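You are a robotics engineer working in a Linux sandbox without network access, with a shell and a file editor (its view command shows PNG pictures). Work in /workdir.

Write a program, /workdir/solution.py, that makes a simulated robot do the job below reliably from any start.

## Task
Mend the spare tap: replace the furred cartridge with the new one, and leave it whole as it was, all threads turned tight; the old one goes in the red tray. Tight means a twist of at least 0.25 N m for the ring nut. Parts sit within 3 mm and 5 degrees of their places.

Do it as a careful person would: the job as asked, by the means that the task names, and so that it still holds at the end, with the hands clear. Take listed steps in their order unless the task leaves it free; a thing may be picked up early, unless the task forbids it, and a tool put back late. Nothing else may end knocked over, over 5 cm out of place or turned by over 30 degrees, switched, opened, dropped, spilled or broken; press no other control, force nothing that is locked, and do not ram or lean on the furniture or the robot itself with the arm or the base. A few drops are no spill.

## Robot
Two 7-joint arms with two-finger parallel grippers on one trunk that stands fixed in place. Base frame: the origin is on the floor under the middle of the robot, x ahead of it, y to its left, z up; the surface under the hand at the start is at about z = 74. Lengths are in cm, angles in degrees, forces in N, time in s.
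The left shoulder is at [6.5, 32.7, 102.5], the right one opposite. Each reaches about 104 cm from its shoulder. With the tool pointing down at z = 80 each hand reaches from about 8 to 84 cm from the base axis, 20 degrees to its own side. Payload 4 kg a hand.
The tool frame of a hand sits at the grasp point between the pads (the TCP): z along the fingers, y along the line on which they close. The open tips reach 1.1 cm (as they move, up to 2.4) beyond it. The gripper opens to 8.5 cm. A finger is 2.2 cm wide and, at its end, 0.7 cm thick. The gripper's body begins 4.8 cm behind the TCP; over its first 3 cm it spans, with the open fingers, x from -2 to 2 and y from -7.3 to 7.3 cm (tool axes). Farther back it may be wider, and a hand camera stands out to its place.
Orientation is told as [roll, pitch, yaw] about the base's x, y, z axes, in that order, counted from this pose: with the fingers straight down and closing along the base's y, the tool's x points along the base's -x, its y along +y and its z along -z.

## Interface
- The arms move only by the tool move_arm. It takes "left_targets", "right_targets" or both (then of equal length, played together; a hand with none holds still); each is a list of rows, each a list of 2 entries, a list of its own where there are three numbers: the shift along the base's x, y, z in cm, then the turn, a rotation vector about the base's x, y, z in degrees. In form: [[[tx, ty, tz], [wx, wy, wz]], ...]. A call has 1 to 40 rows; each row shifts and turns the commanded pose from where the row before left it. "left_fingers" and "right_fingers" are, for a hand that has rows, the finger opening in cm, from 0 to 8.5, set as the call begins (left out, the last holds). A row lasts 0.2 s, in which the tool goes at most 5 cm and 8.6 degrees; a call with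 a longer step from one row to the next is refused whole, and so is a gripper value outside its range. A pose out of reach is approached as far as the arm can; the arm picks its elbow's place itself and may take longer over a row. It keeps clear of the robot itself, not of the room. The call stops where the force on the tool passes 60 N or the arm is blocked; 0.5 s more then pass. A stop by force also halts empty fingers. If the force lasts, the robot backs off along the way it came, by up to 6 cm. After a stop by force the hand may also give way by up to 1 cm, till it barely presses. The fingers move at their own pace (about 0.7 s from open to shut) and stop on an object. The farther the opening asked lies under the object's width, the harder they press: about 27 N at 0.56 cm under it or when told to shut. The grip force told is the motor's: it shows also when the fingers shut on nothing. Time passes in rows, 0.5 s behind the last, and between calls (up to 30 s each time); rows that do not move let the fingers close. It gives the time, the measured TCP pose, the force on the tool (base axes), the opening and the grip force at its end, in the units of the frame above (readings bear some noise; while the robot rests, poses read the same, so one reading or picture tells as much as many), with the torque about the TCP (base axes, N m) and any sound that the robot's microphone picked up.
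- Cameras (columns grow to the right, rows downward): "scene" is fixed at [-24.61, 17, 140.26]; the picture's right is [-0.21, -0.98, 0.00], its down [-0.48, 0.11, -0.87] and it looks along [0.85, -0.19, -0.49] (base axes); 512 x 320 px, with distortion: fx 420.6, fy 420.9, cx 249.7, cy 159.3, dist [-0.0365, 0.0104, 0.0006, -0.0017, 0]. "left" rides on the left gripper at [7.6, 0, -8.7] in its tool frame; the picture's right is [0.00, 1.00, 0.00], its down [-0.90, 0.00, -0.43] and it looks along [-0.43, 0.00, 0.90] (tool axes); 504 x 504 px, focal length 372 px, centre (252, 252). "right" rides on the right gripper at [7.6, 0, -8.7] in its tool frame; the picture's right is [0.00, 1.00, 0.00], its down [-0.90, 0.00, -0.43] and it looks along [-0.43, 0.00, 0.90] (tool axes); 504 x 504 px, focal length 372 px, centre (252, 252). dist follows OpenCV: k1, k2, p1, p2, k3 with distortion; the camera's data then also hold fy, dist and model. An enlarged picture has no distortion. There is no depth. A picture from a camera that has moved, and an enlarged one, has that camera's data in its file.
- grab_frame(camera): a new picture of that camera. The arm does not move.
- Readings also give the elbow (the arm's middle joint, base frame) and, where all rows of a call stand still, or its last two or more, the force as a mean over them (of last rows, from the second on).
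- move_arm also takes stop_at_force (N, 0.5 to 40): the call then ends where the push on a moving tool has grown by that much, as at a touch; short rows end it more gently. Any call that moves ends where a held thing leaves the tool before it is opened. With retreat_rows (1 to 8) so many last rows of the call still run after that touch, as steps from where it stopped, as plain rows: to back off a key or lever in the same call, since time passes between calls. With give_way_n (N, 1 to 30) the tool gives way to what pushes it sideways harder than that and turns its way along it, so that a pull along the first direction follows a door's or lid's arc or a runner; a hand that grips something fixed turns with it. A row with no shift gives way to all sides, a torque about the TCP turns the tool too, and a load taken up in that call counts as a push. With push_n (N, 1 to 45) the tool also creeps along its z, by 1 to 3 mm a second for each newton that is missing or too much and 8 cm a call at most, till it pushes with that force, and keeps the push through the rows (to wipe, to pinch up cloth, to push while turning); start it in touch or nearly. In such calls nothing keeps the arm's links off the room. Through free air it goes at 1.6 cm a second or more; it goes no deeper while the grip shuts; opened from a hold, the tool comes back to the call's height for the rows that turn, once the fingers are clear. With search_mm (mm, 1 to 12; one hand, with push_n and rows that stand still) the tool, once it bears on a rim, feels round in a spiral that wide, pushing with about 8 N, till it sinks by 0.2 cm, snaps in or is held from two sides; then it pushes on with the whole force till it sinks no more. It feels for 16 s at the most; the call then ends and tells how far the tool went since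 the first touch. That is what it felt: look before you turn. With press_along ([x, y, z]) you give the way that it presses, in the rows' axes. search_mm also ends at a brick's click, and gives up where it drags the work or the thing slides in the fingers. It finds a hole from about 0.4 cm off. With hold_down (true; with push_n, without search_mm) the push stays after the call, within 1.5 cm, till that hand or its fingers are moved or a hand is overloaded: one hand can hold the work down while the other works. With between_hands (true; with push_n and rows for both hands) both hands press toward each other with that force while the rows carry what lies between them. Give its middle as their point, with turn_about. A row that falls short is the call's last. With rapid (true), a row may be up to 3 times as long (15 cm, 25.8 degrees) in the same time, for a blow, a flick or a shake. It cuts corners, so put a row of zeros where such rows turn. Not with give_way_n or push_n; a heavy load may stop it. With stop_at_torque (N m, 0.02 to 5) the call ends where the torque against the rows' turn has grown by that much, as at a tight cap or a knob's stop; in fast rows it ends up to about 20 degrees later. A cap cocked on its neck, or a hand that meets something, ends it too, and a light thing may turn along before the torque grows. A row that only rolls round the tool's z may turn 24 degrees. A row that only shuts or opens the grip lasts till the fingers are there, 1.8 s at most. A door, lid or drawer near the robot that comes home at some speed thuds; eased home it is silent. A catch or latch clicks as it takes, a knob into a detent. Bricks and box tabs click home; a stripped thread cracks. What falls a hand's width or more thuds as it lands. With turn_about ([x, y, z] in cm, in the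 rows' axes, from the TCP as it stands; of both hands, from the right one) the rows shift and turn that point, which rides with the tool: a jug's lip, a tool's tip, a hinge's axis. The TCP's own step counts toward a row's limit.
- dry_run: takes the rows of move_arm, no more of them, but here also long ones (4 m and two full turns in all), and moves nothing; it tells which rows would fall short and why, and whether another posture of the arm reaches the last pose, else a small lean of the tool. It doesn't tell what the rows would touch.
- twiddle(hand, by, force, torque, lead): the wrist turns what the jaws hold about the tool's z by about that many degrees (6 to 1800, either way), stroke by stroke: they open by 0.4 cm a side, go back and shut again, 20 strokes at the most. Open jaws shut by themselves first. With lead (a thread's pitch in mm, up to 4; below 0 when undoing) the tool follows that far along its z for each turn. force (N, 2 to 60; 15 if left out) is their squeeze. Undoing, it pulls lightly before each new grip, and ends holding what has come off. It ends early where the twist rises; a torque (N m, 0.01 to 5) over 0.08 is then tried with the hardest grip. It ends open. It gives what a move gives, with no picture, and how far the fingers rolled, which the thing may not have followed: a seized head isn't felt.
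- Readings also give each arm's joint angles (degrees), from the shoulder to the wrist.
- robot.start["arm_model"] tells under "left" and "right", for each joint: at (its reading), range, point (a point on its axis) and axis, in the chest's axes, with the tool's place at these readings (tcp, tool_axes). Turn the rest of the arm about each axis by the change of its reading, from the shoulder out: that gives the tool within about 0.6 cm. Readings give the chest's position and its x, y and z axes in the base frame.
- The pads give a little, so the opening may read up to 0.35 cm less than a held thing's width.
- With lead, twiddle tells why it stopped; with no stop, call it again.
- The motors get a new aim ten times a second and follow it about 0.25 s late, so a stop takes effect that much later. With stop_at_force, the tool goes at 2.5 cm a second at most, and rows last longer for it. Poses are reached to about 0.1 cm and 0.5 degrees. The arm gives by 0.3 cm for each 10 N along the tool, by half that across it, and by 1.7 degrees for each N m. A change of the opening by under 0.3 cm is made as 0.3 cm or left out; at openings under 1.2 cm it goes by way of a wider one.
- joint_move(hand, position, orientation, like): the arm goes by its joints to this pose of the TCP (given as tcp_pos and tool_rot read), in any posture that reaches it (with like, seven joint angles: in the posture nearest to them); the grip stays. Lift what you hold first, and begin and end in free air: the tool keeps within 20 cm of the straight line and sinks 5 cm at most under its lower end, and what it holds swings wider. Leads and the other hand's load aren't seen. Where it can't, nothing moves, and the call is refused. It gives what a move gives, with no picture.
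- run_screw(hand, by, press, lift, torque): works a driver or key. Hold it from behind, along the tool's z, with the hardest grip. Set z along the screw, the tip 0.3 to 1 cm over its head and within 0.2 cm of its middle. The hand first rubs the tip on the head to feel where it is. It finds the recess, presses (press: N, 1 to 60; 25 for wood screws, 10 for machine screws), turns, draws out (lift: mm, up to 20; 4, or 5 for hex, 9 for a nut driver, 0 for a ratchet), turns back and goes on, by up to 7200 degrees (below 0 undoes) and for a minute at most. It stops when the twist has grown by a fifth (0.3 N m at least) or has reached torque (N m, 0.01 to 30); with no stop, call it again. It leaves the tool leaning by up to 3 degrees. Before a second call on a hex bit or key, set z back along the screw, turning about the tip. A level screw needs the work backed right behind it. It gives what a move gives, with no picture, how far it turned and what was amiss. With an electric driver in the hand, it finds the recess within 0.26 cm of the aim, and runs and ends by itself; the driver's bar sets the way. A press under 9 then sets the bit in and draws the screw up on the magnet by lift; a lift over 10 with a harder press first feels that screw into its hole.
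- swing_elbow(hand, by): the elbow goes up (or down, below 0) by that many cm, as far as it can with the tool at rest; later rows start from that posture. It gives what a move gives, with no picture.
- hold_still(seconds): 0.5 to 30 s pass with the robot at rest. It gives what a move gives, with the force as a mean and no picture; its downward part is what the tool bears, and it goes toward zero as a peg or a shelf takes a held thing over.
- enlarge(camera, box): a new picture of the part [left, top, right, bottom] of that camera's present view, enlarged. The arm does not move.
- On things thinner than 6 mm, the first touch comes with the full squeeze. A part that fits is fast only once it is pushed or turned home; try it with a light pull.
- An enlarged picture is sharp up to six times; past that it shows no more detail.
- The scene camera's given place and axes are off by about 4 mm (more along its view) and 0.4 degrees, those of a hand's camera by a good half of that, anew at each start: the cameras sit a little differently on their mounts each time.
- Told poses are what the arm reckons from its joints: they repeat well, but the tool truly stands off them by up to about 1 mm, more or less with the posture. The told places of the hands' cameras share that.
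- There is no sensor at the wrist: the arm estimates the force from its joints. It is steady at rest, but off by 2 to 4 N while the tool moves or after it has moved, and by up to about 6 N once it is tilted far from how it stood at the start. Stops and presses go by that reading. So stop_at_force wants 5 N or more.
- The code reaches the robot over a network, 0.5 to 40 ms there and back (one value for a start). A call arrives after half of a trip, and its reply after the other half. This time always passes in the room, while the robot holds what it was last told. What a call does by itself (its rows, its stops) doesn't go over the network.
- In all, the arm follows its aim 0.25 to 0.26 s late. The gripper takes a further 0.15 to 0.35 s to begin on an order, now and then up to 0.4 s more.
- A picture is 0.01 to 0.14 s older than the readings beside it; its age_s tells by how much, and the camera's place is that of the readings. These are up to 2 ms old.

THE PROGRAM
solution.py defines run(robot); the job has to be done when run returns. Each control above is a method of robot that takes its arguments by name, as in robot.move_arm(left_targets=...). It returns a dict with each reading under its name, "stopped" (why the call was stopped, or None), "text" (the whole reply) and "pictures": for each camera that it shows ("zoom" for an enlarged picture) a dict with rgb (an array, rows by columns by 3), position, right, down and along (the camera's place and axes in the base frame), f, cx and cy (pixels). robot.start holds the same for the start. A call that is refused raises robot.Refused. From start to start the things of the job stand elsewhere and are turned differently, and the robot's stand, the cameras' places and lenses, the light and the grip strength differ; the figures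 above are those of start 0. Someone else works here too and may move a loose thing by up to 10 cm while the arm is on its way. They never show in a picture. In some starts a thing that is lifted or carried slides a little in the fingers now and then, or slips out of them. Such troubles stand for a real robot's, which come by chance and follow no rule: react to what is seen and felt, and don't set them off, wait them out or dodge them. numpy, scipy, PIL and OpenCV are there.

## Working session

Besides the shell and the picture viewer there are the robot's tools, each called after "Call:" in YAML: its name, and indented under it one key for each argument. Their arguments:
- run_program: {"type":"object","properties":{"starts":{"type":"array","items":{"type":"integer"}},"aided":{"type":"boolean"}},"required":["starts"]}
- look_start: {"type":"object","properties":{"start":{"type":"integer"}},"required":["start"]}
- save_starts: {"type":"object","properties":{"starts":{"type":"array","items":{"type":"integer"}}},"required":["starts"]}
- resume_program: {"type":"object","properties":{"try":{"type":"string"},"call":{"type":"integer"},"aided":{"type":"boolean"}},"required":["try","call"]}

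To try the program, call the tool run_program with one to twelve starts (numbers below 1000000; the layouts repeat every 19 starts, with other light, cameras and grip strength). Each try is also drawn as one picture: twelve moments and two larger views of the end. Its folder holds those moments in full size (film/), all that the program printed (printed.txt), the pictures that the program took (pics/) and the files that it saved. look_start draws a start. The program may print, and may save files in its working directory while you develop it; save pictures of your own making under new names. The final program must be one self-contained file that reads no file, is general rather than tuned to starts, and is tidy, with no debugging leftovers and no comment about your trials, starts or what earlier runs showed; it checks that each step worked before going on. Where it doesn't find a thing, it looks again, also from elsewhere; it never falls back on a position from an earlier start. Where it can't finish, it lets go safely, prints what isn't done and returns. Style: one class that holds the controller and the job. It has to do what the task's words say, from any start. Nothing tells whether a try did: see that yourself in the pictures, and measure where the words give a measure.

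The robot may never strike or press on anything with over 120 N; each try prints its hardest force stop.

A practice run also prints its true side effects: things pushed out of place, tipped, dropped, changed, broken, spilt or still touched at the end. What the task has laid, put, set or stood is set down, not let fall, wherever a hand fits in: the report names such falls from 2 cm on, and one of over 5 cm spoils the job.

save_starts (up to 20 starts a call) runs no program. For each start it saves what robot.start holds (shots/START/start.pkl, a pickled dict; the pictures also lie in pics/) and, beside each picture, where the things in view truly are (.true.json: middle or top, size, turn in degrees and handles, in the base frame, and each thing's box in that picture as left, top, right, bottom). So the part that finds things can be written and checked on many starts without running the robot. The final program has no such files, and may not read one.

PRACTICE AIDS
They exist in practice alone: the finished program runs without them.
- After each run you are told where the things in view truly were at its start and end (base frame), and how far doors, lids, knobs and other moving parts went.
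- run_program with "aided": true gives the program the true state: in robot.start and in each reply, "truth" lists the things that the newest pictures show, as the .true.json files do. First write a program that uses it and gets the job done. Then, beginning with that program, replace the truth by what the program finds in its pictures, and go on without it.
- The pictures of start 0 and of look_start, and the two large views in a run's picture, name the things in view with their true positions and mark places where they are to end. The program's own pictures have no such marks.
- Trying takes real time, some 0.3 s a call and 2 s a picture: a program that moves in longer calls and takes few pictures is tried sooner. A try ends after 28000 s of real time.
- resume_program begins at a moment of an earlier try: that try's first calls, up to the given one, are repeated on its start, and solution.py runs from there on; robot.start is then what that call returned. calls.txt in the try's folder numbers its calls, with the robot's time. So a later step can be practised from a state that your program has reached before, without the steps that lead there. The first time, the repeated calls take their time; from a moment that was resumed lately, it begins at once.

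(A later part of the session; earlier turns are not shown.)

```bash
cd /workdir && sed -n 1,430p src/c_job.py
```

```text
# ---------------------------------------------------------------- the hand

DOWN = frame(turn=180 * Y)
UPPER_ARM, FOREARM, WRIST_LENGTH = 42.1, 31.5, 31.0
WRIST_RANGE = 105
PLAIN_POSTURE = [28, 12, 0, 78, 0, 90, 0]
PITCH = 0.15
TRAY_FLOOR = 0.4
PRESSING_HEIGHT = 17.8
FIRM_TWIST = 0.35
FEELING_TURN = 24
TRIES = 24
STILL = [[0, 0, 0], [0, 0, 0]]
# width: between the pads; opening: to pass round it; tips: the fingers' ends over its underside;
# middle: where it is held when it has tumbled; entry: how far over its seat it first meets the tap
PARTS = {"lever": Record(width=4.2, opening=6.4, tips=0.25, middle=0.8, entry=1.8),
         "ring nut": Record(width=5.05, opening=7.0, tips=0.4, middle=1.6, entry=2.8),
         "old cartridge": Record(width=3.5, opening=5.8, tips=2.7, middle=2.3, entry=2.2),
         "new cartridge": Record(width=3.5, opening=5.8, tips=2.7, middle=2.3, entry=2.2)}


def tool_pose(position, yaw, lean=0):
    """The tool pointing down, then leant so that its fingers point toward the camera's side."""
    return frame(position, yaw * Z) @ frame(turn=lean * Y) @ DOWN


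def tool_yaw(tools):
    turn = tools @ DOWN
    return np.degrees(np.arctan2(turn[..., 1, 0] - turn[..., 0, 1], turn[..., 0, 0] + turn[..., 1, 1]))


def tool_lean(tools):
    return 180 - tilt(tools)


def tool_swing(tool):
    """The rotation vector that is left of a tool's turn once its yaw is taken out."""
    return turn_between(tool_pose((0, 0, 0), tool_yaw(tool)), tool)


def camera_pose(picture):
    pose = frame(picture["position"])
    pose[:3, :3] = Rotation.from_matrix(np.array([picture[axis] for axis in ("right", "down", "along")]).T).as_matrix()
    return pose


def grasps(name, tumbled):
    """Tool poses in a part's frame that hold it across its diameter, clear of the lever's handle."""
    part, lever = PARTS[name], name == "lever"
    if tumbled:
        ways = product((82, 90, 98, 262, 270, 278), range(70, 291, 10)) if lever else product([0], range(0, 360, 5))
        return np.array([tool_pose((part.middle - 0.015 * lever * max(abs(lean - 180) - 90, 0)) * Z, yaw, lean)
                         @ frame(-1.8 * Z) for yaw, lean in ways])
    leans = np.arange(-32, 33, 8)
    heights = part.tips + 0.9 * np.cos(np.radians(leans)) + 1.1 * np.abs(np.sin(np.radians(leans)))
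    return np.array([tool_pose(height * Z, yaw, lean) @ frame(-1.4 * Z)
                     for yaw in ((0, 180) if lever else [0]) for lean, height in zip(leans, heights)])


def stances(name):
    """The ways to leave a part on the table: upright, so that it tips upright, on its side or upside down."""
    tipping = {"lever": 33 * X, "ring nut": 25 * Y}.get(name, 15 * Y)
    return RESTS[name] + [resting(name, side * tipping) for side in (-1, 1)]


def footprint(name, pose):
    """Points just over the table that mark the room a part takes in this pose."""
    points = np.vstack([ring(PARTS[name].width / 2, 1.5, 12)] + [[(x, 0, 3.0) for x in (4, 6, 8)]] * (name == "lever"))
    return carried(pose, points) * (1, 1, 0) + (TABLE + 0.5) * Z


def hand_points(gap):
    """Points on the parts of the hand that can touch something, in the tool's frame."""
    body = [(x, y, -4.8) for x in (-2, 2) for y in np.linspace(-7.3, 7.3, 7)]
    camera = [(x, y, -8.0) for x in (6, 10.4) for y in (-4.5, -1.5, 1.5, 4.5)]
    return np.vstack([*finger_pieces(gap)[:4], body, camera, *[ring(4.8, -back, 8) for back in (10, 17, 24, 31)]])


def clearances(heights, poses, points):
    """For each pose: how far the points that it carries stay from all on the plan that reaches up to them."""
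    levels = TABLE + np.arange(0.0, 28.0, 0.5)
    maps = np.array([(depth_in(heights <= level) - depth_in(heights > level)) / 4 for level in levels])
    found = []
    for some in np.array_split(poses, len(poses) // 2000 + 1):
        placed = points @ np.swapaxes(some[:, :3, :3], 1, 2) + some[:, None, :3, 3]
        level = np.clip((placed[..., 2] - TABLE - 0.4) // 0.5, 0, len(levels) - 1).astype(int)
        column, row = np.moveaxis(np.clip(project(PLAN, placed).round(), 0, np.array(PLAN.size[::-1]) - 1).astype(int), -1, 0)
        found.append(np.where(placed[..., 2] > TABLE + 0.1, np.minimum(maps[level, row, column], 20), -5).min(1))
    return np.concatenate(found)


def require(condition, trouble):
    """Ends the present attempt at a step unless the condition holds."""
    if not condition:
        raise InterruptedError(trouble)


class TapMender:
    """Drives one arm through the job; the other is kept out of the way."""

    def __init__(self, robot):
        self.robot = robot
        self.reading = robot.start
        self.hand = "right"
        self.aims = {hand: self.tool(hand) for hand in SIDE}
        self.told_mounts = {hand: inverse(self.tool(hand)) @ camera_pose(robot.start["pictures"][hand]) for hand in SIDE}
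        self.mounts = dict(self.told_mounts)
        self.ground = np.zeros(PLAN.size, bool)
        self.once_bare = np.zeros(PLAN.size, bool)
        self.unfit = np.zeros(PLAN.size, bool)
        self.sightings = []
        self.tap = None
        self.places = {}
        self.held = None
        self.grip = None
        self.setbacks = []
        self.attempt = 0
        self.wary = False
        self.placed = set()

    # ------------------------------------------------------------ moving

    def call(self, control, **arguments):
        self.reading = {**self.reading, **getattr(self.robot, control)(**arguments)}
        if self.reading["stopped"] or "out of reach" in self.reading["text"] or "push_n" in arguments:
            self.aims[self.hand] = self.tool()
            return False
        return True

    def told(self, quantity):
        return self.reading[f"{self.hand}_{quantity}"]

    def tool(self, hand=None):
        """The measured pose of a hand's tool."""
        hand = hand or self.hand
        pose = frame(self.reading[f"{hand}_tcp_pos"])
        pose[:3, :3] = Rotation.from_euler("xyz", self.reading[f"{hand}_tool_rot"], degrees=True).as_matrix()
        return pose @ DOWN

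    @property
    def aim(self):
        return self.aims[self.hand]

    def shoulder(self, hand=None):
        return np.array([6.5, 32.7 * SIDE[hand or self.hand], 102.5])

    def twist(self, tools):
        """How far these tool poses are turned from the middle of the wrist's range."""
        out = tools[..., :3, 3] - self.shoulder()
        return wrapped(tool_yaw(tools) - np.degrees(np.arctan2(out[..., 1], out[..., 0])) - 180)

    def roll_to(self, goal):
        """The change of yaw that leads to the goal within the wrist's range."""
        sweep = bearing(goal[:3, 3] - self.shoulder()) - bearing(self.aim[:3, 3] - self.shoulder())
        wound = -SIDE[self.hand] * self.told("joint angles")[6]
        return wrapped(sweep) + self.twist(goal) - wound - wrapped(self.twist(self.aim) - wound)

    def move(self, goal, step=3.0, roll=None, roll_step=8.0, fingers=None, **guard):
        """Moves the tool straight to a pose. Returns whether it got there without a stop."""
        start, roll = self.aim, self.roll_to(goal) if roll is None else roll
        way, swing = goal[:3, 3] - start[:3, 3], tool_swing(goal) - tool_swing(start)
        count = int(max(1, np.ceil(np.linalg.norm(way) / step), np.ceil((abs(roll) + np.linalg.norm(swing)) / roll_step)))
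        path = [frame(start[:3, 3] + part * way, tool_swing(start) + part * swing)
                @ tool_pose((0, 0, 0), tool_yaw(start) + part * roll) for part in np.linspace(0, 1, count + 1)]
        rows = [[(b - a)[:3, 3].tolist(), turn_between(a, b).tolist()] for a, b in zip(path, path[1:])]
        if fingers is not None:
            guard[f"{self.hand}_fingers"] = fingers
        leaning = max(tool_lean(start), tool_lean(goal)) > 20 and np.linalg.norm(swing) + abs(roll) > 12
        batch = 2 if leaning else 40
        for first in range(0, count, batch):
            arrived = self.call("move_arm", **{f"{self.hand}_targets": rows[first:first + batch]}, **guard)
            if arrived:
                self.aims[self.hand] = path[min(first + batch, count)]
            self.check_hold()
            if not self.reading["stopped"] and (leaning or not arrived):
                self.raise_elbow()
            if not arrived:
                return False
        return True

    def raise_elbow(self):
        """Swings the elbow back up if it has sunk to one side, toward the room or the other arm."""
        out = carried(self.aim, -WRIST_LENGTH * Z) - self.shoulder()
        elbow = self.told("elbow") - self.shoulder()
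        if abs(np.cross(heading(bearing(out)), elbow)[2]) > 12 or elbow[1] * SIDE[self.hand] > 11:
            self.call("swing_elbow", hand=self.hand, by=10)

    def untangle(self):
        """Goes to a plain posture high over the table if the arm is bent over backward or a joint is at its end.

        Returns whether that was needed.
        """
        angles = np.array(self.told("joint angles"))
        if abs(angles[0]) < 95 and angles[5] > 0 and np.abs(angles).max() < 172:
            return False
        home = tool_pose((40, 15 * SIDE[self.hand], TABLE + 38), tool_yaw(self.aim))
        self.travel(home)
        if self.aim[2, 3] > TABLE + 26:
            with suppress(self.robot.Refused):
                self.call("joint_move", hand=self.hand, position=home[:3, 3].tolist(),
                          orientation=[0, 0, wrapped(tool_yaw(home) - self.twist(home))], like=PLAIN_POSTURE)
                self.aims[self.hand] = self.tool()
        return True

    def rise(self, height, **options):
        return self.move(shifted(self.aim, height * Z), roll=0, **options)

    def set_fingers(self, opening):
        self.call("move_arm", **{f"{self.hand}_targets": [STILL] * 3, f"{self.hand}_fingers": opening})

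    def cruise(self):
        """The height at which the tool and what it holds pass over all that stands on the table."""
        lever_on = self.tap is None or self.on_tap("lever")
        return TABLE + (20.5 if lever_on else 19.0)

    def travel(self, goal, fingers=None):
        """Goes up, across and down to a pose in free air. Returns whether it got there."""
        here, there, way = self.aim[2, 3], goal[2, 3], apart(self.aim[:3, 3], goal[:3, 3])
        far = way > 1.5 or np.linalg.norm(turn_between(self.aim, goal)) > 12
        height = max(there, self.cruise() if far else here, min(here, TABLE + 30) if way > 12 else 0)
        if min(height, self.cruise()) > here + 0.5:
            self.rise(min(height, self.cruise()) - here)
        if far and self.aim[2, 3] < self.cruise() - 3:
            return False
        over = shifted(goal, (height - there) * Z)
        if far and max(tool_lean(self.aim), tool_lean(goal)) > 35:
            for pose in (self.aim, over):
                self.move(tool_pose(pose[:3, 3], tool_yaw(pose)))
        if not self.move(over, fingers=fingers) and self.reading["stopped"]:
            return False
        return np.allclose(self.aim, goal, atol=0.01) or self.move(goal, step=0.5, stop_at_force=15)

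    def reach(self, goal, fingers=None):
        """Travels to a pose that the job needs. One that proves out of reach is avoided from then on."""
        if not self.travel(goal, fingers):
            self.setbacks.append((goal, 12))
            self.untangle()
            raise InterruptedError("the way is blocked")

    def visit(self, viewpoint):
        """Travels to a viewpoint, with the fingers open if they are empty."""
        fingers = None if self.held else 8.5
        self.travel(viewpoint, fingers)
        if self.untangle():
            self.travel(viewpoint, fingers)

    def settle_on(self, goal):
        """Trims the aim until the measured pose is the goal."""
        for _ in range(2):
            error = (goal - self.tool())[:3, 3]
            if np.linalg.norm(error) < 0.04:
                break
            self.move(frame(self.aim[:3, 3] + error, turn_between(self.tool(), goal)) @ shifted(self.aim, -self.aim[:3, 3]))

    def clear_arm(self):
        """Takes the present arm up and to its own side."""
        rest = tool_pose((28, 32 * SIDE[self.hand], TABLE + 38), 90 * SIDE[self.hand])
        self.rise(max(0.0, self.cruise() - self.aim[2, 3]))
        self.move(tool_pose(self.aim[:3, 3] + (rest - self.aim)[:3, 3] * (0.3, 0.0, 0.7), tool_yaw(self.aim)))
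        self.move(rest)

    # ------------------------------------------------------------ choosing poses

    def strain(self, tools):
        """How awkward these tool poses, and the heights over them, are for the arm with its elbow up."""
        wrist = tools[..., :3, 3] - WRIST_LENGTH * tools[..., :3, 2] - self.shoulder()
        wrist = np.array([wrist, wrist + np.maximum(self.cruise() - tools[..., 2, 3:], 0) * Z])
        reach, level = np.linalg.norm(wrist, axis=-1), np.hypot(wrist[..., 0], wrist[..., 1])
        slope = np.arctan2(wrist[..., 2], level) - np.arccos(
            np.clip((FOREARM ** 2 + reach ** 2 - UPPER_ARM ** 2) / (2 * FOREARM * reach), -1, 1))
        outward, upward = (tools[..., :2, 2] * wrist[..., :2]).sum(-1) / level, tools[..., 2, 2]
        bend = np.degrees(np.arccos(np.clip(outward * np.cos(slope) + upward * np.sin(slope), -1, 1)))
        droop = np.degrees(slope + np.pi / 2 - np.arctan2(outward, -upward))
        across = np.linalg.norm(wrist + self.shoulder() * (0, 2, 0), axis=-1)
        lean, twist = tool_lean(tools), np.abs(self.twist(tools))
        excesses = [5 * (reach - (UPPER_ARM + FOREARM - 2.1)), 28 - reach, bend - 108, 22 - droop, (38 - across) / 2,
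                    (lean > 35) * (wrist[..., 1] * SIDE[self.hand] + 6)]
        return (np.maximum(excesses, 0).sum(0).max(0) + lean / 12 + np.maximum(lean - 42, 0) ** 2 / 40
                + (lean > 35) * np.maximum(55 - twist, 0) / 12 + np.maximum(twist - 90, 0) ** 2 / 600)

    def height_maps(self, without):
        """The heights on the plan of the known things, and those to allow for all else that is not bare table."""
        known, prints = np.zeros(PLAN.size), np.zeros(PLAN.size, bool)
        for name, pose in self.things():
            for piece in convex_pieces(SHAPES[name]):
                points = carried(pose, piece)
                area = covered(PLAN, [points])
                prints |= area
                if name != without:
                    known = np.maximum(known, area * points[:, 2].max())
        unknown = self.unfit | ~(self.ground | grown(prints, 4))
        breadth = cv2.blur(unknown.astype(np.float32), (80, 80)) * np.maximum.accumulate(self.ground, axis=1)
        return known, unknown * (TABLE + np.maximum(54 * (breadth - 0.5), 5))

    def burden(self, name, tools, on_tap):
        """The cost of these tool poses with the open hand round a part: strain, turning, setbacks and crowding."""
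        cost = self.strain(tools) + np.abs(wrapped(tool_yaw(tools) - tool_yaw(self.aim))) / 400
        for setback, weight in self.setbacks:
            near = np.linalg.norm((tools - setback)[..., :2, 3], axis=-1) < 8
            cost += weight * near * np.exp(-2 * ((tools - setback)[..., :3, :3] ** 2).sum((-1, -2)))
        easy = cost < 20
        cost[~easy] += 50
        if easy.any() and not on_tap:
            points = hand_points(PARTS[name].opening)
            known, unknown = (clearances(heights, tools[easy], points) for heights in self.height_maps(name))
            cost[easy] += np.interp(known, (-2, 0, 0.5, 1.0, 2.5), (70, 25, 6, 0.5, 0)) + np.interp(unknown, (-3, 0.5, 2.0), (12, 3, 0))
        return cost

    def choose_grasp(self, name, goals):
        """The tool pose that takes a part best from where it is to one of the goals."""
        holds = grasps(name, tilt(self.places[name]) > 50)
        spins = np.array([self.places[name] @ frame(turn=yaw * Z) for yaw in ([0] if name == "lever" else range(0, 360, 10))])
        tools = spins[:, None] @ holds
        cost = self.burden(name, tools, self.on_tap(name))
        cost += (self.burden(name, goals.poses[:, None] @ holds, goals.on_tap) + goals.costs[:, None]).min(0)
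        spin, hold = np.unravel_index(cost.argmin(), cost.shape)
        self.places[name] = spins[spin]
        return tools[spin, hold]

    def choose_goal(self, goals):
        """The goal that is best reached with the held part."""
        tools = goals.poses @ inverse(self.grip)
        best = np.argmin(self.burden(self.held, tools, goals.on_tap) + goals.costs)
        require(self.strain(tools[best]) < 16 or not goals.on_tap, "the grasp does not suit the goal")
        return goals.poses[best]

    def viewpoint(self, point, height, yaws=range(0, 360, 15)):
        """An easy tool pose at this height whose axis passes through the point."""
        tools = np.array([tool_pose(point, yaw, lean) @ frame((point[2] - height) / np.cos(np.radians(lean)) * Z)
                          for yaw in tool_yaw(self.aim) + np.array(yaws) for lean in range(0, 33, 8)])
        return tools[np.argmin(self.burden(None, tools, True))]

    def parking_goals(self, name):
        """Free places on the table near the tap, well away from its edge.

        A part that cannot be stood upright at once is left where the next grasp will bring it nearer to that.
        """
        spots = np.array([frame(self.tap[:3, 3] * (1, 1, 0) + radius * heading(angle), yaw * Z)
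                          for radius in np.arange(9, 26, 2) for angle in range(0, 360, 10) for yaw in range(0, 360, 30)])
        plain_costs = (0.12 * np.linalg.norm((spots[:, :3, 3] - self.tap[:3, 3])[:, :2], axis=1)
                       + 0.5 * np.maximum(np.linalg.norm((spots[:, :3, 3] - self.shoulder())[:, :2], axis=1) - 63, 0))
        easy = tool_lean(inverse(self.grip)) < 25 if self.held else tilt(self.places[name]) < 10
        haste = min(0.2 + 0.05 * self.attempt, 0.45)
        maps, holds, poses, costs = self.height_maps(name), grasps(name, True), [], []
        for stance in [UPRIGHT] if easy else stances(name):
            known, unknown = (clearances(heights, spots, footprint(name, stance)) for heights in maps)
            cost = plain_costs + 0.4 * np.maximum(4.0 - known, 0) ** 2 + 0.13 * np.maximum(8.0 - unknown, 0) ** 2
            best = np.argsort(cost)[:400]
            poses.append(spots[best] @ stance)
            if tilt(stance) > 50:
                onward = self.burden(name, poses[-1][:, None] @ holds, False) + haste * tool_lean(holds)
                costs.append(cost[best] + onward.min(1))
            else:
                costs.append(cost[best] + tilt(stance) / 7)
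        return Record(poses=np.vstack(poses), costs=np.concatenate(costs), on_tap=False)

    def tray_goals(self, name):
        poses = np.array([self.places["tray"] @ frame(TRAY_FLOOR * Z, yaw * Z) for yaw in range(0, 360, 15)])
        return Record(poses=poses, costs=np.zeros(len(poses)), on_tap=False)

    def tap_goals(self, name):
        yaws = [0] if name == "lever" else range(0, 360, 15)
        poses = np.array([self.tap @ frame(SEAT[name] * Z, yaw * Z) for yaw in yaws])
        return Record(poses=poses, costs=np.zeros(len(poses)), on_tap=True)

    # ------------------------------------------------------------ looking

    def things(self, without=()):
        """All that is known to be there, with its pose."""
        found = list(self.places.items()) + ([] if self.tap is None else assembled(self.tap, ["base", "body"]))
        if self.held:
            found.append((self.held, self.tool() @ self.grip))
        return [(name, pose) for name, pose in found if name not in without]

    def on_tap(self, name):
        if name not in self.places:
            return False
        middle = carried(self.places[name], 2 * Z)
        return apart(middle, self.tap[:3, 3]) < 3 and middle[2] > TABLE + 7

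    def make_view(self, picture, hand):
        """A picture with its camera, colour masks and edges. Notes where it shows bare table."""
        rgb = np.ascontiguousarray(picture["rgb"])
        centre = np.array([picture["cx"], picture["cy"]]) - 0.5
        if np.any(picture.get("dist")):
            lens = np.array([[picture["f"], 0, centre[0]], [0, picture["f"], centre[1]], [0, 0, 1]])
            rgb = cv2.undistort(rgb, lens, np.array(picture["dist"], float))
        view = Record(camera=self.tool(hand) @ self.mounts[hand], focal=picture["f"], centre=centre,
                      size=rgb.shape[:2], tensor=edge_tensor(rgb))
        view.masks = colour_masks(rgb, view.tensor)
        fingers = [carried(self.tool(hand), piece) for piece in finger_pieces(self.reading[f"{hand}_finger_gap"])]
        view.clear = (~grown(covered(view, fingers), 5)).astype(np.float32)
        free = (view.clear > 0) & ~grown(silhouette(view, self.things()), 7)
        seen = rectified(view, free, TABLE) > 0.99
        seen &= (GRID + TABLE * Z - view.camera[:3, 3]) @ view.camera[:3, 2] > 1
        bare = cv2.medianBlur(view.masks["table"].astype(np.uint8), 7)
        self.ground[seen] = rectified(view, bare, TABLE)[seen] > 0.5
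        self.once_bare |= self.ground
        view.extent = depth_in(depth_in(~self.once_bare) < 30) > 25
        view.once_bare = sampled(depth_in(self.once_bare), project(PLAN, back_project(view, TABLE))) > 2
        view.backdrop = backdrop(view, free)
        for grey in ("steel", "furred"):
            view.masks[grey] &= ~view.backdrop
        return view

    def look(self):
        self.call("grab_frame", camera=self.hand)
        return self.make_view(self.reading["pictures"][self.hand], self.hand)

    def survey_poses(self):
        """High viewpoints that together cover the table before the robot."""
        side = SIDE[self.hand]
        return [tool_pose((x, y * side, TABLE + 34), yaw * side)
                for x, y, yaw in ((42, -2, 45), (48, -8, 90), (56, 8, 180), (44, 18, 250), (36, 8, 180), (58, 18, 90))]

    def survey(self):
        """Finds the tap, the tray and the new cartridge, and picks the arm that reaches them best."""
        best = {}

        def take_in(views):
            for view in views:
                self.tap = find_tap(view) if self.tap is None else self.tap
            others = [] if self.tap is None else assembled(self.tap, WHOLE_TAP)
            for view, name in product(views, ("tray", "new cartridge")):
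                for found in table_matches(view, name, others):
                    rating = found.score + found.sight
                    if min(found.support, found.colour, found.sight) > 0.4 and rating > best.get(name, 0):
                        best[name], self.places[name] = rating, found.pose
```

```bash
cd /workdir && sed -n 431,840p src/c_job.py
```

```text
            return self.tap is not None and len(best) == 2

        complete = take_in([self.make_view(self.robot.start["pictures"][hand], hand) for hand in SIDE])
        if not complete:
            self.hand = "left"
            self.clear_arm()
            self.hand = "right"
            for pose in self.survey_poses():
                self.visit(pose)
                if take_in([self.look()]):
                    break
            else:
                raise RuntimeError("the tap, the tray or the new cartridge was not found")
        points = [self.tap[:3, 3]] + [pose[:3, 3] for pose in self.places.values()]
        worker, idle = sorted(SIDE, key=lambda hand: max(apart(point, self.shoulder(hand)) for point in points))
        self.hand = idle
        self.clear_arm()
        self.hand = worker
        self.places.update(assembled(self.tap, ["old cartridge", "ring nut", "lever"]))

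    def sight_tap(self):
        """Fits the whole tap in a new picture, to refine its place and the camera's mounting."""
        view, others = self.look(), self.things(without=WHOLE_TAP)
        tap, _ = fit_edges(view, assembled(self.tap, WHOLE_TAP), [X, Y], [4 * Z], others)
        tap, support = fit_edges(view, assembled(tap, WHOLE_TAP), [0.3 * X, 0.3 * Y, 1.1 * view.camera[:3, 2]],
                                 [1.5 * Z], others, rounds=5)
        if support > 0.35:
            point = carried(inverse(view.camera), carried(tap, 11 * Z))
            self.sightings.append((self.tool() @ self.told_mounts[self.hand], point, bearing(tap[:, 0])))
            self.solve_sightings()

    def solve_sightings(self):
        """Least squares for the error in the camera's mounting (six figures) and the tap's axis (two)."""
        rows = [np.diag([4, 4, 2, 230, 230, 230, 0, 0])]
        values = [np.zeros(8)]
        for camera, point, _ in self.sightings:
            axes, ray = camera[:3, :3], camera[:3, :3] @ point / np.linalg.norm(point)
            weight = 50 * np.eye(3) - 38 * np.outer(ray, ray)
            rows.append(weight @ np.hstack([axes, axes @ np.cross(np.eye(3), point).T, -np.eye(3)[:, :2]]))
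            values.append(weight @ ((TABLE + 11) * Z - carried(camera, point)))
        solution = np.linalg.lstsq(np.vstack(rows), np.concatenate(values), rcond=None)[0]
        self.mounts[self.hand] = self.told_mounts[self.hand] @ frame(solution[:3], np.degrees(solution[3:6]))
        self.tap = frame((*solution[6:], TABLE), bearing(sum(heading(yaw) for _, _, yaw in self.sightings)) * Z)
        self.places.update(assembled(self.tap, ["old cartridge", "ring nut", "lever"]))

    def measure_tap(self):
        """Looks at the tap from three sides, which also shows how the camera sits on the hand."""
        middle = bearing(self.tap[:3, 3] - self.shoulder()) + 180
        for turn in (-110, 0, 110, 55, -55):
            self.visit(tool_pose(self.tap[:3, 3] + 21 * Z, middle + turn * SIDE[self.hand]))
            self.sight_tap()
            if len(self.sightings) == 3:
                return
        raise RuntimeError("the tap could not be measured")

    def recognise(self, name):
        """Looks for a thing in a new picture, first where it is expected. Returns whether it was seen."""
        view, others = self.look(), self.things(without=(name, "tray"))
        searches = [lambda: [match(view, name, self.places[name], others)], lambda: table_matches(view, name, others)]
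        if name in PARTS:
            searches.insert(0 if self.on_tap(name) else 2, lambda: tap_matches(view, name, self.tap, others))
        matches = []
        for search in searches:
            matches += search()
            if any(map(is_plain, matches)) and not self.wary:
                break
        found = best_match(view, name, matches, others)
        self.note("find", name, found)
        if found:
            self.places[name] = found.pose
        return found is not None

    def follow(self, name):
        """Checks in a new picture that a loose part is still in its place. Returns the small change that is seen."""
        before = self.places[name]
        found = match(self.look(), name, before, self.things(without=(name, "tray")))
        near = apart(found.pose[:3, 3], before[:3, 3]) < 0.5
        self.note("find", name, found)
        require(found.score > (1.35 if near else 1.9), "it is no longer where it was seen")
        self.places[name] = found.pose
        require(apart(found.pose[:3, 3], before[:3, 3]) < 1.3, "it has moved")
        return found.pose @ inverse(before)

    def middle(self, name):
        return carried(self.places[name], 1.5 * Z)

    def locate(self, name):
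        """Looks for a thing where it last was, then all around, until it is seen from close above."""
        last = self.middle(name)
        wider = [self.viewpoint(point, height, range(turn - 20, turn + 21, 20))
                 for point, height in ((last, TABLE + 32), (self.tap[:3, 3] + 9 * Z, TABLE + 23)) for turn in (0, 120, 240)]
        searches = [self.viewpoint(last, self.cruise()), *wider, *self.survey_poses()]
        for _ in range(20):
            if not searches:
                break
            self.visit(searches.pop(0))
            if self.recognise(name):
                offset = carried(inverse(self.tool()), self.middle(name))
                if np.hypot(*offset[:2]) < 3.5 and self.aim[2, 3] < self.cruise() + 1:
                    return
                searches.insert(0, self.viewpoint(self.middle(name), self.cruise()))
        raise RuntimeError(f"the {name} was not found")

    def measure_grip(self):
        """Finds how the held part sits between the fingers."""
        view, tool, name = self.look(), self.tool(), self.held
        view.clear = 1 - covered(view, [carried(tool, PALM)]).astype(np.float32)
        pose = tool @ self.grip
        across, along = np.cross(tool[:3, 1], pose[:3, 2]), pose[:3, 2]
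        turns = [along] * (name == "lever")
        pose, support = fit_edges(view, [(name, pose)], [0.7 * across, 0.9 * along], [14 * t for t in turns])
        if support < 0.5:
            swung, swung_support = fit_edges(view, [(name, pose)], [0.5 * across, 0.5 * along],
                                             [14 * tool[:3, 1]] + [6 * t for t in turns], rounds=5)
            pose = swung if swung_support > support + 0.06 else pose
        pose, support = fit_edges(view, [(name, pose)], [0.12 * across, 0.12 * along, 0.12 * tool[:3, 1]], [2 * t for t in turns])
        self.note("grip", name, pose, support)
        if support > 0.35:
            self.grip = inverse(tool) @ pose

    # ------------------------------------------------------------ handling

    def grips(self, name):
        return abs(self.told("finger_gap") - PARTS[name].width) < 0.45

    def check_hold(self):
        """Ends the attempt if the held part is gone; it will be looked for under the hand."""
        name = self.held
        if name and ("left the tool" in (self.reading["stopped"] or "") or not self.grips(name)):
            self.let_go()
            pose = self.places[name]
            self.places[name] = frame((*pose[:2, 3], TABLE + SEAT[name] * self.on_tap(name)), bearing(pose[:, 0]) * Z)
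            raise InterruptedError("it slipped out of the fingers")

    def close_on(self, name):
        self.set_fingers(0)
        if not self.grips(name):
            self.set_fingers(PARTS[name].opening)
            raise InterruptedError("the fingers did not close on it")
        self.held, self.grip = name, inverse(self.tool()) @ self.places.pop(name)
        self.grip[1, 3] = 0
        self.placed.discard(name)

    def let_go(self):
        name, self.held = self.held, None
        self.places[name] = self.tool() @ self.grip
        self.set_fingers(PARTS[name].opening)

    def take(self, name, goals):
        """Takes a part and lifts it free, checking on the way down that it is still there."""
        on_tap, grasp = self.on_tap(name), self.choose_grasp(name, goals)
        self.setbacks.append((grasp, 3))
        hover = max(carried(self.places[name], outline(name))[:, 2].max() + 2.2 - grasp[2, 3], 1.5)
        self.reach(shifted(grasp, hover * Z), fingers=PARTS[name].opening)
        for _ in range(1 if on_tap else 2):
            grasp = grasp if on_tap else self.follow(name) @ grasp
            require(self.move(grasp, step=0.5, stop_at_force=12), "the fingers met something")
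        if on_tap:
            self.settle_on(grasp)
        self.close_on(name)
        self.setbacks.pop()
        if on_tap and name == "ring nut":
            self.unscrew()
        self.rise(1.5, step=0.1 if on_tap else 0.3)

    def hold_over(self, goal, height):
        """Brings the held part over a goal and lines it up with it."""
        self.reach(shifted(goal, height * Z) @ inverse(self.grip))
        self.measure_grip()
        target = shifted(goal, height * Z) @ inverse(self.grip)
        require(self.move(target), "the way is blocked")
        self.settle_on(target)

    def height_over(self, goal):
        return (self.tool() @ self.grip)[2, 3] - goal[2, 3]

    def lower(self, goal, slack):
        """Lowers the held part, slowly from this height over the goal on. Returns whether it came to bear on something."""
        gap = self.height_over(goal)
        if gap > slack + 0.1 and not self.rise(slack - gap, step=0.5, stop_at_force=8):
            return True
        return not self.rise(-min(gap, slack) - 0.9, step=0.08, stop_at_force=6)

    def set_down(self, goal):
        """Stands the held part at the goal and draws the hand back."""
        self.hold_over(goal, 3.0)
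        borne = self.lower(goal, 0.5)
        self.note("setdown", self.height_over(goal))
        if not borne or self.height_over(goal) > 0.6:
            self.unfit |= grown(silhouette(PLAN, [(self.held, goal)]), 4)
            raise InterruptedError("it found no proper footing")
        name = self.held
        self.let_go()
        self.places[name] = goal
        self.move(self.aim @ frame(-3 * Z), step=0.5, stop_at_force=15)

    def pass_over(self, goal):
        """Carries the held part to a place high over the goal, from where the camera sees it."""
        tool = goal @ inverse(self.grip)
        self.reach(shifted(tool, (self.cruise() - tool[2, 3]) * Z))

    def park(self):
        """Stands the held part on a place of the table that is seen to be free."""
        for _ in range(3):
            goal = self.choose_goal(self.parking_goals(self.held))
            self.pass_over(goal)
            self.look()
            if share(self.ground, grown(silhouette(PLAN, [(self.held, goal)]), 4)) > 0.93:
                break
        self.set_down(goal)

    def lay_in_tray(self):
        """Stands the held cartridge in the middle of the tray."""
        for _ in range(4):
            tray, goal = self.places["tray"], self.choose_goal(self.tray_goals(self.held))
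            self.pass_over(goal)
            if not self.recognise("tray"):
                self.locate("tray")
            elif apart(self.places["tray"][:3, 3], tray[:3, 3]) < 2:
                return self.set_down(self.choose_goal(self.tray_goals(self.held)))
        raise InterruptedError("the tray does not stay in its place")

    def insert(self, rest):
        """Lowers the held part onto the tap until it rests this far over its seat, feeling for the way in if need be."""
        name = self.held
        goal, entry = self.choose_goal(self.tap_goals(name)), PARTS[name].entry
        resting_pose = shifted(goal, rest * Z)
        for attempt in range(4):
            self.hold_over(goal, entry + (3.2 if name == "ring nut" else 0.9))
            self.lower(resting_pose, entry + 0.3 - rest)
            self.note("insert", name, self.height_over(resting_pose))
            if attempt and self.height_over(resting_pose) > 0.4:
                self.call("move_arm", **{f"{self.hand}_targets": [STILL] * 3}, push_n=9, search_mm=5, press_along=[0, 0, -1])
                self.check_hold()
                self.note("search", name, self.height_over(resting_pose))
            if self.height_over(resting_pose) < 0.4:
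                return
        raise InterruptedError("it does not go onto the tap")

    # ------------------------------------------------------------ the thread

    def stroke(self, angle, **options):
        """Turns the tool about the tap's axis, following the thread. Returns how far it turned."""
        start, axis = self.twist(self.aim), self.tap[:3, 3]
        climb = PITCH * angle / 360 if self.held else 0.0
        self.move(frame(axis + climb * Z, angle * Z) @ frame(-axis) @ self.aim, roll=angle, **options)
        self.note("stroke", angle, self.twist(self.aim) - start)
        return abs(self.twist(self.aim) - start)

    def room_to_turn(self, way):
        """How far the wrist can still turn anticlockwise (way 1) or clockwise (way -1), with that sign."""
        return way * WRIST_RANGE - self.twist(self.aim)

    def regrip_nut(self, way):
        """Turns the open hand back and takes the nut for a stroke this way."""
        nut = frame((*self.tap[:2, 3], max(self.places["ring nut"][2, 3], TABLE + SEAT["ring nut"])))
        point = carried(nut, (PARTS["ring nut"].tips + 2.3) * Z)
        self.move(tool_pose(point, tool_yaw(self.aim)))
        self.stroke(self.room_to_turn(-way), roll_step=20)
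        self.raise_elbow()
        self.settle_on(tool_pose(point, tool_yaw(self.aim)))
        self.places["ring nut"] = nut
        self.close_on("ring nut")

    def comes_off(self):
        """Tries the held nut with a light pull."""
        start = self.tool()[2, 3]
        self.rise(0.4, step=0.1)
        free = self.tool()[2, 3] - start > 0.15
        self.note("pull", self.tool()[2, 3] - start)
        if not free:
            self.rise(-0.4)
        return free

    def unscrew(self):
        """Turns the held nut until it lifts off."""
        for _ in range(12):
            if self.comes_off():
                return
            self.let_go()
            self.regrip_nut(1)
            self.stroke(self.room_to_turn(1), roll_step=15)
        raise RuntimeError("the ring nut does not come off")

    def resistance(self):
        """Turns the held nut on in short steps and lets it go. Returns the greatest twist that it bore at rest."""
        loaded = []
        for _ in range(3):
            self.stroke(-FEELING_TURN / 3, roll_step=1.5)
            loaded.append(self.told("moment")[2])
        self.let_go()
        self.note("prove", max(loaded) - self.told("moment")[2], *[x - self.told("moment")[2] for x in loaded])
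        return max(loaded) - self.told("moment")[2]

    def screw_tight(self):
        """Runs the nut down its thread until it has resisted firmly in two grips running."""
        turned, firm = 0, 0
        for _ in range(18):
            self.regrip_nut(-1)
            if not firm:
                turned += self.stroke(self.room_to_turn(-1) + FEELING_TURN, roll_step=6, stop_at_torque=0.4)
            firm = firm + 1 if self.resistance() > FIRM_TWIST else 0
            if firm == 2:
                require(turned > 600, "it jammed before the end of its thread")
                return
        raise InterruptedError("it did not come tight")

    # ------------------------------------------------------------ the job

    def fit_cartridge(self):
        self.insert(rest=0.0)
        self.let_go()

    def fit_nut(self):
        self.insert(rest=0.45)
        self.let_go()
        self.screw_tight()

    def fit_lever(self):
        """Puts the lever on the stem and presses it home with the shut fingers."""
        self.insert(rest=0.2)
        self.let_go()
        require(self.move(tool_pose(self.tap[:3, 3] + PRESSING_HEIGHT * Z, tool_yaw(self.aim)), step=1.0), "the way is blocked")
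        self.set_fingers(0)
        self.rise(-3.8, step=0.1, stop_at_force=28)
        snapped = "snap" in self.reading["text"]
        self.rise(3.0)
        require(snapped, "it did not snap on")

    def set_aside(self, name):
        known, _ = self.height_maps(name)
        room = clearances(known, np.eye(4)[None], footprint(name, self.places[name]))[0]
        return not self.on_tap(name) and (name in self.placed or room > 2)

    def in_tray(self, name):
        if name not in self.placed:
            return False
        if not self.recognise("tray"):
            self.locate("tray")
        middle = carried(inverse(self.places["tray"]) @ self.places[name], 2.5 * Z)
        return abs(middle[0]) < 3.8 and abs(middle[1]) < 3.0 and middle[2] < 3.7

    def seated(self, name):
        seat = inverse(self.tap @ frame(SEAT[name] * Z)) @ self.places[name]
        aligned = tilt(seat) < 5 and (name != "lever" or abs(bearing(seat[:, 0])) < 3.5)
        return name in self.placed and aligned and apart(seat[:3, 3], (0, 0)) < 0.3 and abs(seat[2, 3]) < 0.5

    def bring(self, name, goals, put, arrived):
        """Takes a part and puts it somewhere, as often as it takes until it is seen to have arrived."""
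        self.wary, self.setbacks = False, []
        for self.attempt in range(TRIES):
            try:
                if self.held:
                    self.park()
                self.locate(name)
                if arrived(name):
                    return
                self.wary = self.attempt > 0
                if tilt(self.places[name]) > 10:
                    self.take(name, self.parking_goals(name))
                    self.park()
                else:
                    self.take(name, goals(name))
                    put()
                    self.placed.add(name)
            except (InterruptedError, self.robot.Refused) as trouble:
                print(f"The {name}: {trouble}; trying again.")
                self.wary = True
        raise RuntimeError(f"the {name} could not be brought to its place")

    def set_down_here(self):
        """Lowers the held part, with the tool pointing down, until it bears on what is under it, and lets go."""
        self.travel(tool_pose((*self.aim[:2, 3], self.cruise()), tool_yaw(self.aim)))
        self.rise(TABLE - self.aim[2, 3], step=0.3, stop_at_force=8)
        self.let_go()

    def withdraw(self):
        """Sets down what is still held and takes the arm away."""
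        for release in (self.park, self.set_down_here):
            with suppress(InterruptedError, self.robot.Refused):
                if self.held:
                    release()
        with suppress(InterruptedError, self.robot.Refused):
            self.clear_arm()

    def mend(self):
        """Does the job's steps in their order, and tells which are left if one cannot be done."""
        into_tray = (self.bring, "old cartridge", self.tray_goals, self.lay_in_tray, self.in_tray)
        steps = [("find the things", self.survey),
                 ("measure the tap", self.measure_tap),
                 ("take the lever off", self.bring, "lever", self.parking_goals, self.park, self.set_aside),
                 ("take the ring nut off", self.bring, "ring nut", self.parking_goals, self.park, self.set_aside),
                 ("put the old cartridge in the tray", *into_tray),
                 ("put the new cartridge in", self.bring, "new cartridge", self.tap_goals, self.fit_cartridge, self.seated),
                 ("screw the ring nut tight", self.bring, "ring nut", self.tap_goals, self.fit_nut, self.seated),
                 ("push the lever on", self.bring, "lever", self.tap_goals, self.fit_lever, self.seated),
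                 ("see that the old cartridge is still in the tray", *into_tray)]
        try:
            while steps:
                _, action, *arguments = steps[0]
                action(*arguments)
                steps.pop(0)
            print("The tap is mended.")
        except (RuntimeError, InterruptedError, self.robot.Refused) as problem:
            print(f"Stopped: {problem}. Not done: {', '.join(step[0] for step in steps)}.")
        self.withdraw()


def run(robot):
    TapMender(robot).mend()
```

```bash
cd /workdir && cat dev/drop2.py dev/drop.py dev/vt.py tmp/t11.py tmp/t12.py tmp/t4.py dev/ev.sh; ls; ls tmp | head -50
```

```text
class X_(Dev):
    """practice only: lets the lever fall from carrying height a few times, to exercise the recovery"""
    def mend(s):
        r=np.random.default_rng(int(np.asarray(s.robot.start['pictures']['scene']['rgb']).sum())%2**31)
        s.survey(); s.measure_tap(); name='lever'
        try:
            for k in range(3):
                s.attempt=0; s.setbacks=[]
                s.locate(name); s.take(name,s.parking_goals(name))
                g=s.parking_goals(name); G=g.poses[r.integers(0,200)]
                p=s.tap[:3,3]+(G[:3,3]-s.tap[:3,3])*r.uniform(0.55,1.0)
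                for _ in range(400):
                    T=tool_pose((*p[:2],s.cruise()),r.uniform(0,360),r.uniform(40,55)*r.choice([-1,1]))
                    if s.strain(T)<8: break
                s.travel(T); s.set_fingers(8.5); s.call('hold_still',seconds=1.5)
                with suppress(InterruptedError): s.check_hold()
                t0=s.reading['t']; seen=[]
                def arrived(n):
                    seen.append(round(float(tilt(s.places[n])))); return s.set_aside(n) and tilt(s.places[n])<10
                s.bring(name,s.parking_goals,s.park,arrived)
                print('DROP',seen,'%.0fs'%(s.reading['t']-t0))
        except (RuntimeError,InterruptedError) as e: print('Stopped',e)
        s.withdraw()
Job=X_
class X_(Dev):
    """practice only: lets each part tumble from a low height once, to exercise the recovery"""
    WHICH=None
    def __init__(s,robot):
        super().__init__(robot)
        s.rng=np.random.default_rng(int(np.asarray(robot.start['pictures']['scene']['rgb']).sum())%2**31); s.done=set(); s.step=0
    def bring(s,name,*a):
        s.step+=1; return super().bring(name,*a)
    def travel(s,goal,fingers=None):
        if s.held and s.step not in s.done and (s.WHICH is None or s.step in s.WHICH) and apart(goal[:3,3],s.aim[:3,3])>4:
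            s.done.add(s.step); r=s.rng; name=s.held
            if s.step>3 and r.random()<0.5:
                T=shifted(goal,r.uniform(0.2,1.0)*heading(r.uniform(0,360))+r.uniform(0,1.5)*Z)
            else:
                g=s.parking_goals(name); up=np.where(tilt(g.poses)<1)[0]
                for _ in range(400):
                    G=g.poses[up[r.integers(0,60)]]
                    part=frame(G[:3,3],r.uniform(40,65)*heading(r.uniform(0,360)))@frame(turn=r.uniform(0,360)*Z)
                    part=shifted(part,(TABLE+r.uniform(0.5,3)-carried(part,outline(name))[:,2].min())*Z)
                    T=part@inverse(s.grip)
                    if s.burden(name,T[None],False)[0]<7: break
            super().travel(T)
            s.set_fingers(8.5); s.call('hold_still',seconds=1.5); s.call('grab_frame',camera=s.hand)
            t=s.tr.get(TN[name],{}); print('DROP',name,t.get('centre'),t.get('tilt'))
            s.check_hold()
        return super().travel(goal,fingers)
Job=X_
import sys,pickle,json,glob
exec(open('/workdir/src/a_head.py').read()+open('/workdir/src/b_find.py').read())
DOWN=frame(turn=180*Y)
def mkview(p):
    cam=np.eye(4); cam[:3,0]=p['right'];cam[:3,1]=p['down'];cam[:3,2]=p['along'];cam[:3,3]=p['position']
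    u,_,vt=np.linalg.svd(cam[:3,:3]); cam[:3,:3]=u@vt
    rgb=np.asarray(p['rgb'])
    return Record(rgb=rgb,camera=cam,focal=p['f'],centre=np.array([p['cx'],p['cy']])-0.5,size=rgb.shape[:2],tensor=edge_tensor(rgb),clear=np.ones(rgb.shape[:2],np.float32),masks=colour_masks(rgb,edge_tensor(rgb)))
def load(f):
    d=pickle.load(open(f,'rb')); v=mkview(d[0]); v.r=d[1]; return v
def draw(v,things,others=(),k=2,box=None,S=None):
    pts,n=visible_edges(v,things,others); uv=project(v,pts)
    if box is None:
        c=(uv.max(0)+uv.min(0))/2; h=(uv.max(0)-uv.min(0)).max()/2*1.15+6
    else: c,h=np.array(box[:2]),box[2]
    S=S or 500; k=S/(2*h)
    M=np.array([[k,0,S/2-k*c[0]],[0,k,S/2-k*c[1]]])
    im=cv2.warpAffine(np.ascontiguousarray(v.rgb[...,::-1]),M,(S,S),flags=cv2.INTER_CUBIC)
    for q in uv@M[:,:2].T+M[:,2]: cv2.circle(im,tuple(np.round(q*8).astype(int).tolist()),6,(255,0,255),-1,cv2.LINE_AA,3)
    return im
def sheet(ims,cols=3,f='/workdir/tmp/a.png'):
    ims=list(ims)
    while len(ims)%cols: ims.append(ims[0]*0)
    cv2.imwrite(f,np.vstack([np.hstack(ims[i:i+cols]) for i in range(0,len(ims),cols)]))

def toolof(r,h):
    T=np.eye(4); T[:3,:3]=Rotation.from_euler('xyz',r[h+'_tool_rot'],degrees=True).as_matrix(); T[:3,3]=r[h+'_tcp_pos']; return T@DOWN
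def maskfingers(v,r,h):
    T=toolof(r,h); v.clear=(~grown(covered(v,[carried(T,p) for p in finger_pieces(r[h+'_finger_gap'])]),5)).astype(np.float32); return v
def starts():
    for i in range(19):
        s=pickle.load(open(f'/workdir/shots/{i}/start.pkl','rb')); T={}
        for c in ['scene','left','right']:
            for t in json.load(open(f'/workdir/shots/{i}/pics/000_{c}.true.json'))['things']:
                if t['name']=='red tray' and 'top' not in t: continue
                T[t['name']]=t
        for h in SIDE:
            v=maskfingers(mkview(s['pictures'][h]),s,h); v.backdrop=backdrop(v,v.clear>0); v.masks['steel']&=~v.backdrop; v.masks['furred']&=~v.backdrop
            yield i,h,v,T
np.set_printoptions(suppress=True,precision=2,linewidth=200)
TN={'lever':'tap lever','ring nut':'ring nut','old cartridge':'old cartridge','new cartridge':'new cartridge','tray':'red tray'}
MID={'lever':(3.5,0,2.05),'ring nut':(0,0,1.65),'old cartridge':(0,0,3.4),'new cartridge':(0,0,3.4),'tray':(0,0,0.4)}
def once(v,ob):
    v.extent=depth_in(depth_in(~ob)<30)>25; v.once_bare=sampled(depth_in(ob),project(PLAN,back_project(v,TABLE)))>2
def lv(f,mount=None):
    d=pickle.load(open(f,'rb')); p=dict(d['pic']); p['rgb']=cv2.imread(f[:-3]+'png')[...,::-1].copy()
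    v=mkview(p); v.told=v.camera.copy(); v.d=Record(**d); v.tool=toolof(d['r'],d['hand']); v.f=f; v.camera=(v.tool if np.linalg.norm(d['mount'][:3,3])>5 else v.told)@d['mount']
    maskfingers(v,d['r'],d['hand'])
    th=list(d['places'].items())+([] if d['tap'] is None else assembled(d['tap'],['base','body']))+([(d['held'],v.tool@d['grip'])] if d['held'] else []); v.things=th
    ob=np.zeros(PLAN.size,bool)
    for g in sorted(glob.glob(f[:f.rindex('/')]+'/v*.pkl'),key=lambda g:int(g[g.rindex('v')+1:-4])):
        ob|=np.unpackbits(pickle.load(open(g,'rb'))['ground']).reshape(PLAN.size)>0
        if g==f: break
    once(v,ob)
    v.backdrop=backdrop(v,(v.clear>0)&~grown(silhouette(v,th),7)); v.masks['steel']&=~v.backdrop; v.masks['furred']&=~v.backdrop
    if d['who']=='measure_grip': v.clear[:]=1
    return v
def meta(f): return Record(**pickle.load(open(f,'rb')))
exec(open('/workdir/dev/vt.py').read())
import re,time,os
cv2.setNumThreads(1)
L=[]
for run in sorted(glob.glob('/workdir/runs/0[23]*_start*')):
    if not os.path.exists(run+'/log.txt') or run.split('/')[-1]<'027': continue
    seen={}
    for l in open(run+'/log.txt'):
        m=re.match(r'  # find lever (None )?v(\d+)',l)
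        if not m: continue
        f=f'{run}/v{int(m[2]):02d}.pkl'; d=meta(f)
        if d.who!='locate' or 'tap lever' not in d.truth: continue
        t=d.truth['tap lever']; key=tuple(np.round(t['centre']))
        odd=t.get('tilt',0)>8 or m[1]
        if odd and seen.get(key,0)<(3 if m[1] or seen.get((key,'n')) else 1):
            seen[key]=seen.get(key,0)+1; seen[key,'n']=bool(m[1]); L.append(f)
L+=[f'/workdir/runs/036_start62/v{i:02d}.pkl' for i in (8,9,10)]+[f'/workdir/runs/036_start60/v{i:02d}.pkl' for i in (78,29)]
L=sorted(set(L)); print(len(L)); k=int(sys.argv[1]); out=[]
for f in L[k::2]:
    v=lv(f); others=[t for t in v.things if t[0] not in('lever','tray')]; t0=time.time()
    ms=table_matches(v,'lever',others)+tap_matches(v,'lever',v.d.tap,others)
    t=v.d.truth['tap lever']; uv=project(v,np.array(t['centre'],float)); vis=sampled(v.clear,uv[None,None])[0,0]>0.5 and t['centre'][2]>70
    out.append((f,t,vis,ms,time.time()-t0))
pickle.dump(out,open(f'/workdir/tmp/cand{k}.pkl','wb'))
exec(open('/workdir/dev/vt.py').read())
out=sorted(sum((pickle.load(open(f'/workdir/tmp/cand{k}.pkl','rb')) for k in (0,1)),[]),key=lambda o:o[0])
def s(m): return '-' if m is None else 't%3.0f c%5.2f s%.2f v%.2f f%.2f b%.2f+%.2f%s%s'%(tilt(m.pose),m.colour,m.support,m.sight,m.fresh,m.bare,m.back,'R'*int(m.pose[2,3]>79),'X'*int(m.clashes))
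for f,t,vis,ms,dt in out:
    d=lambda m:apart(carried(m.pose,MID['lever']),t['centre'])
    ms=[m for m in ms if m.sight>0.35]
    good=max([m for m in ms if d(m)<2],key=lambda m:m.score,default=None); bad=max([m for m in ms if d(m)>=3],key=lambda m:m.score,default=None)
    print(f[14:-4].replace('_start',' '),'V' if vis else '.','%3d'%t.get('tilt',0),'|',s(good),'|',s(bad),'%.0fs'%dt)
exec(open('dev/vt.py').read())
import time
L=[('026_start2',n,m) for n,m in [(75,'ring nut'),(83,'ring nut'),(7,'lever'),(13,'lever'),(18,'lever'),(19,'lever'),(23,'lever'),(45,'old cartridge'),(50,'old cartridge')]]+[('026_start4',n,'old cartridge') for n in (21,27,28,29,31,32)]+[('025_start4',n,'lever') for n in (7,9,11,19,22,25)]
for run,n,name in L:
    v=lv(f'runs/{run}/v{n:02d}.pkl'); t0=time.time()
    others=[(k,p) for k,p in v.things if k not in(name,'tray')]
    m=best_match(v,name,table_matches(v,name,others),others); t=v.d.truth[TN[name]]
    print(run,n,name,t['centre'],t['tilt'],'->',m and (carried(m.pose,MID[name]),round(tilt(m.pose)),'c %.2f s %.2f v %.2f'%(m.colour,m.support,m.sight)),'%.0f s'%(time.time()-t0))
#!/bin/bash
grep -E '#|>>|The |DROP|Stopped' runs/$1/log.txt | grep -vE '# (stroke|pull|prove|tap)|torque grew|lower/rise' | sed -E 's/ F \[[^]]*\] Mz [-0-9.]*//; s/left hand out of reach.*/OOR/; s/right hand out of reach.*/OOR/; s/the force on the tool changed.*/FORCE/; s/; trying again//; s/ +/ /g' | cut -c1-170
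dev
pics
runs
shots
solution.py
src
start0
tmp
a.png
b.png
cand0.pkl
cand1.pkl
col.py
e.py
o.txt
o1.txt
o2.txt
off.py
p.py
reg.py
scenes0.png
scenes1.png
src_027
src_035
src_old
t1.py
t10.py
t11.py
t12.py
t2.py
t3.py
t4.py
t5.py
t6.py
t7.py
t8.py
t9.py
tune.py
```

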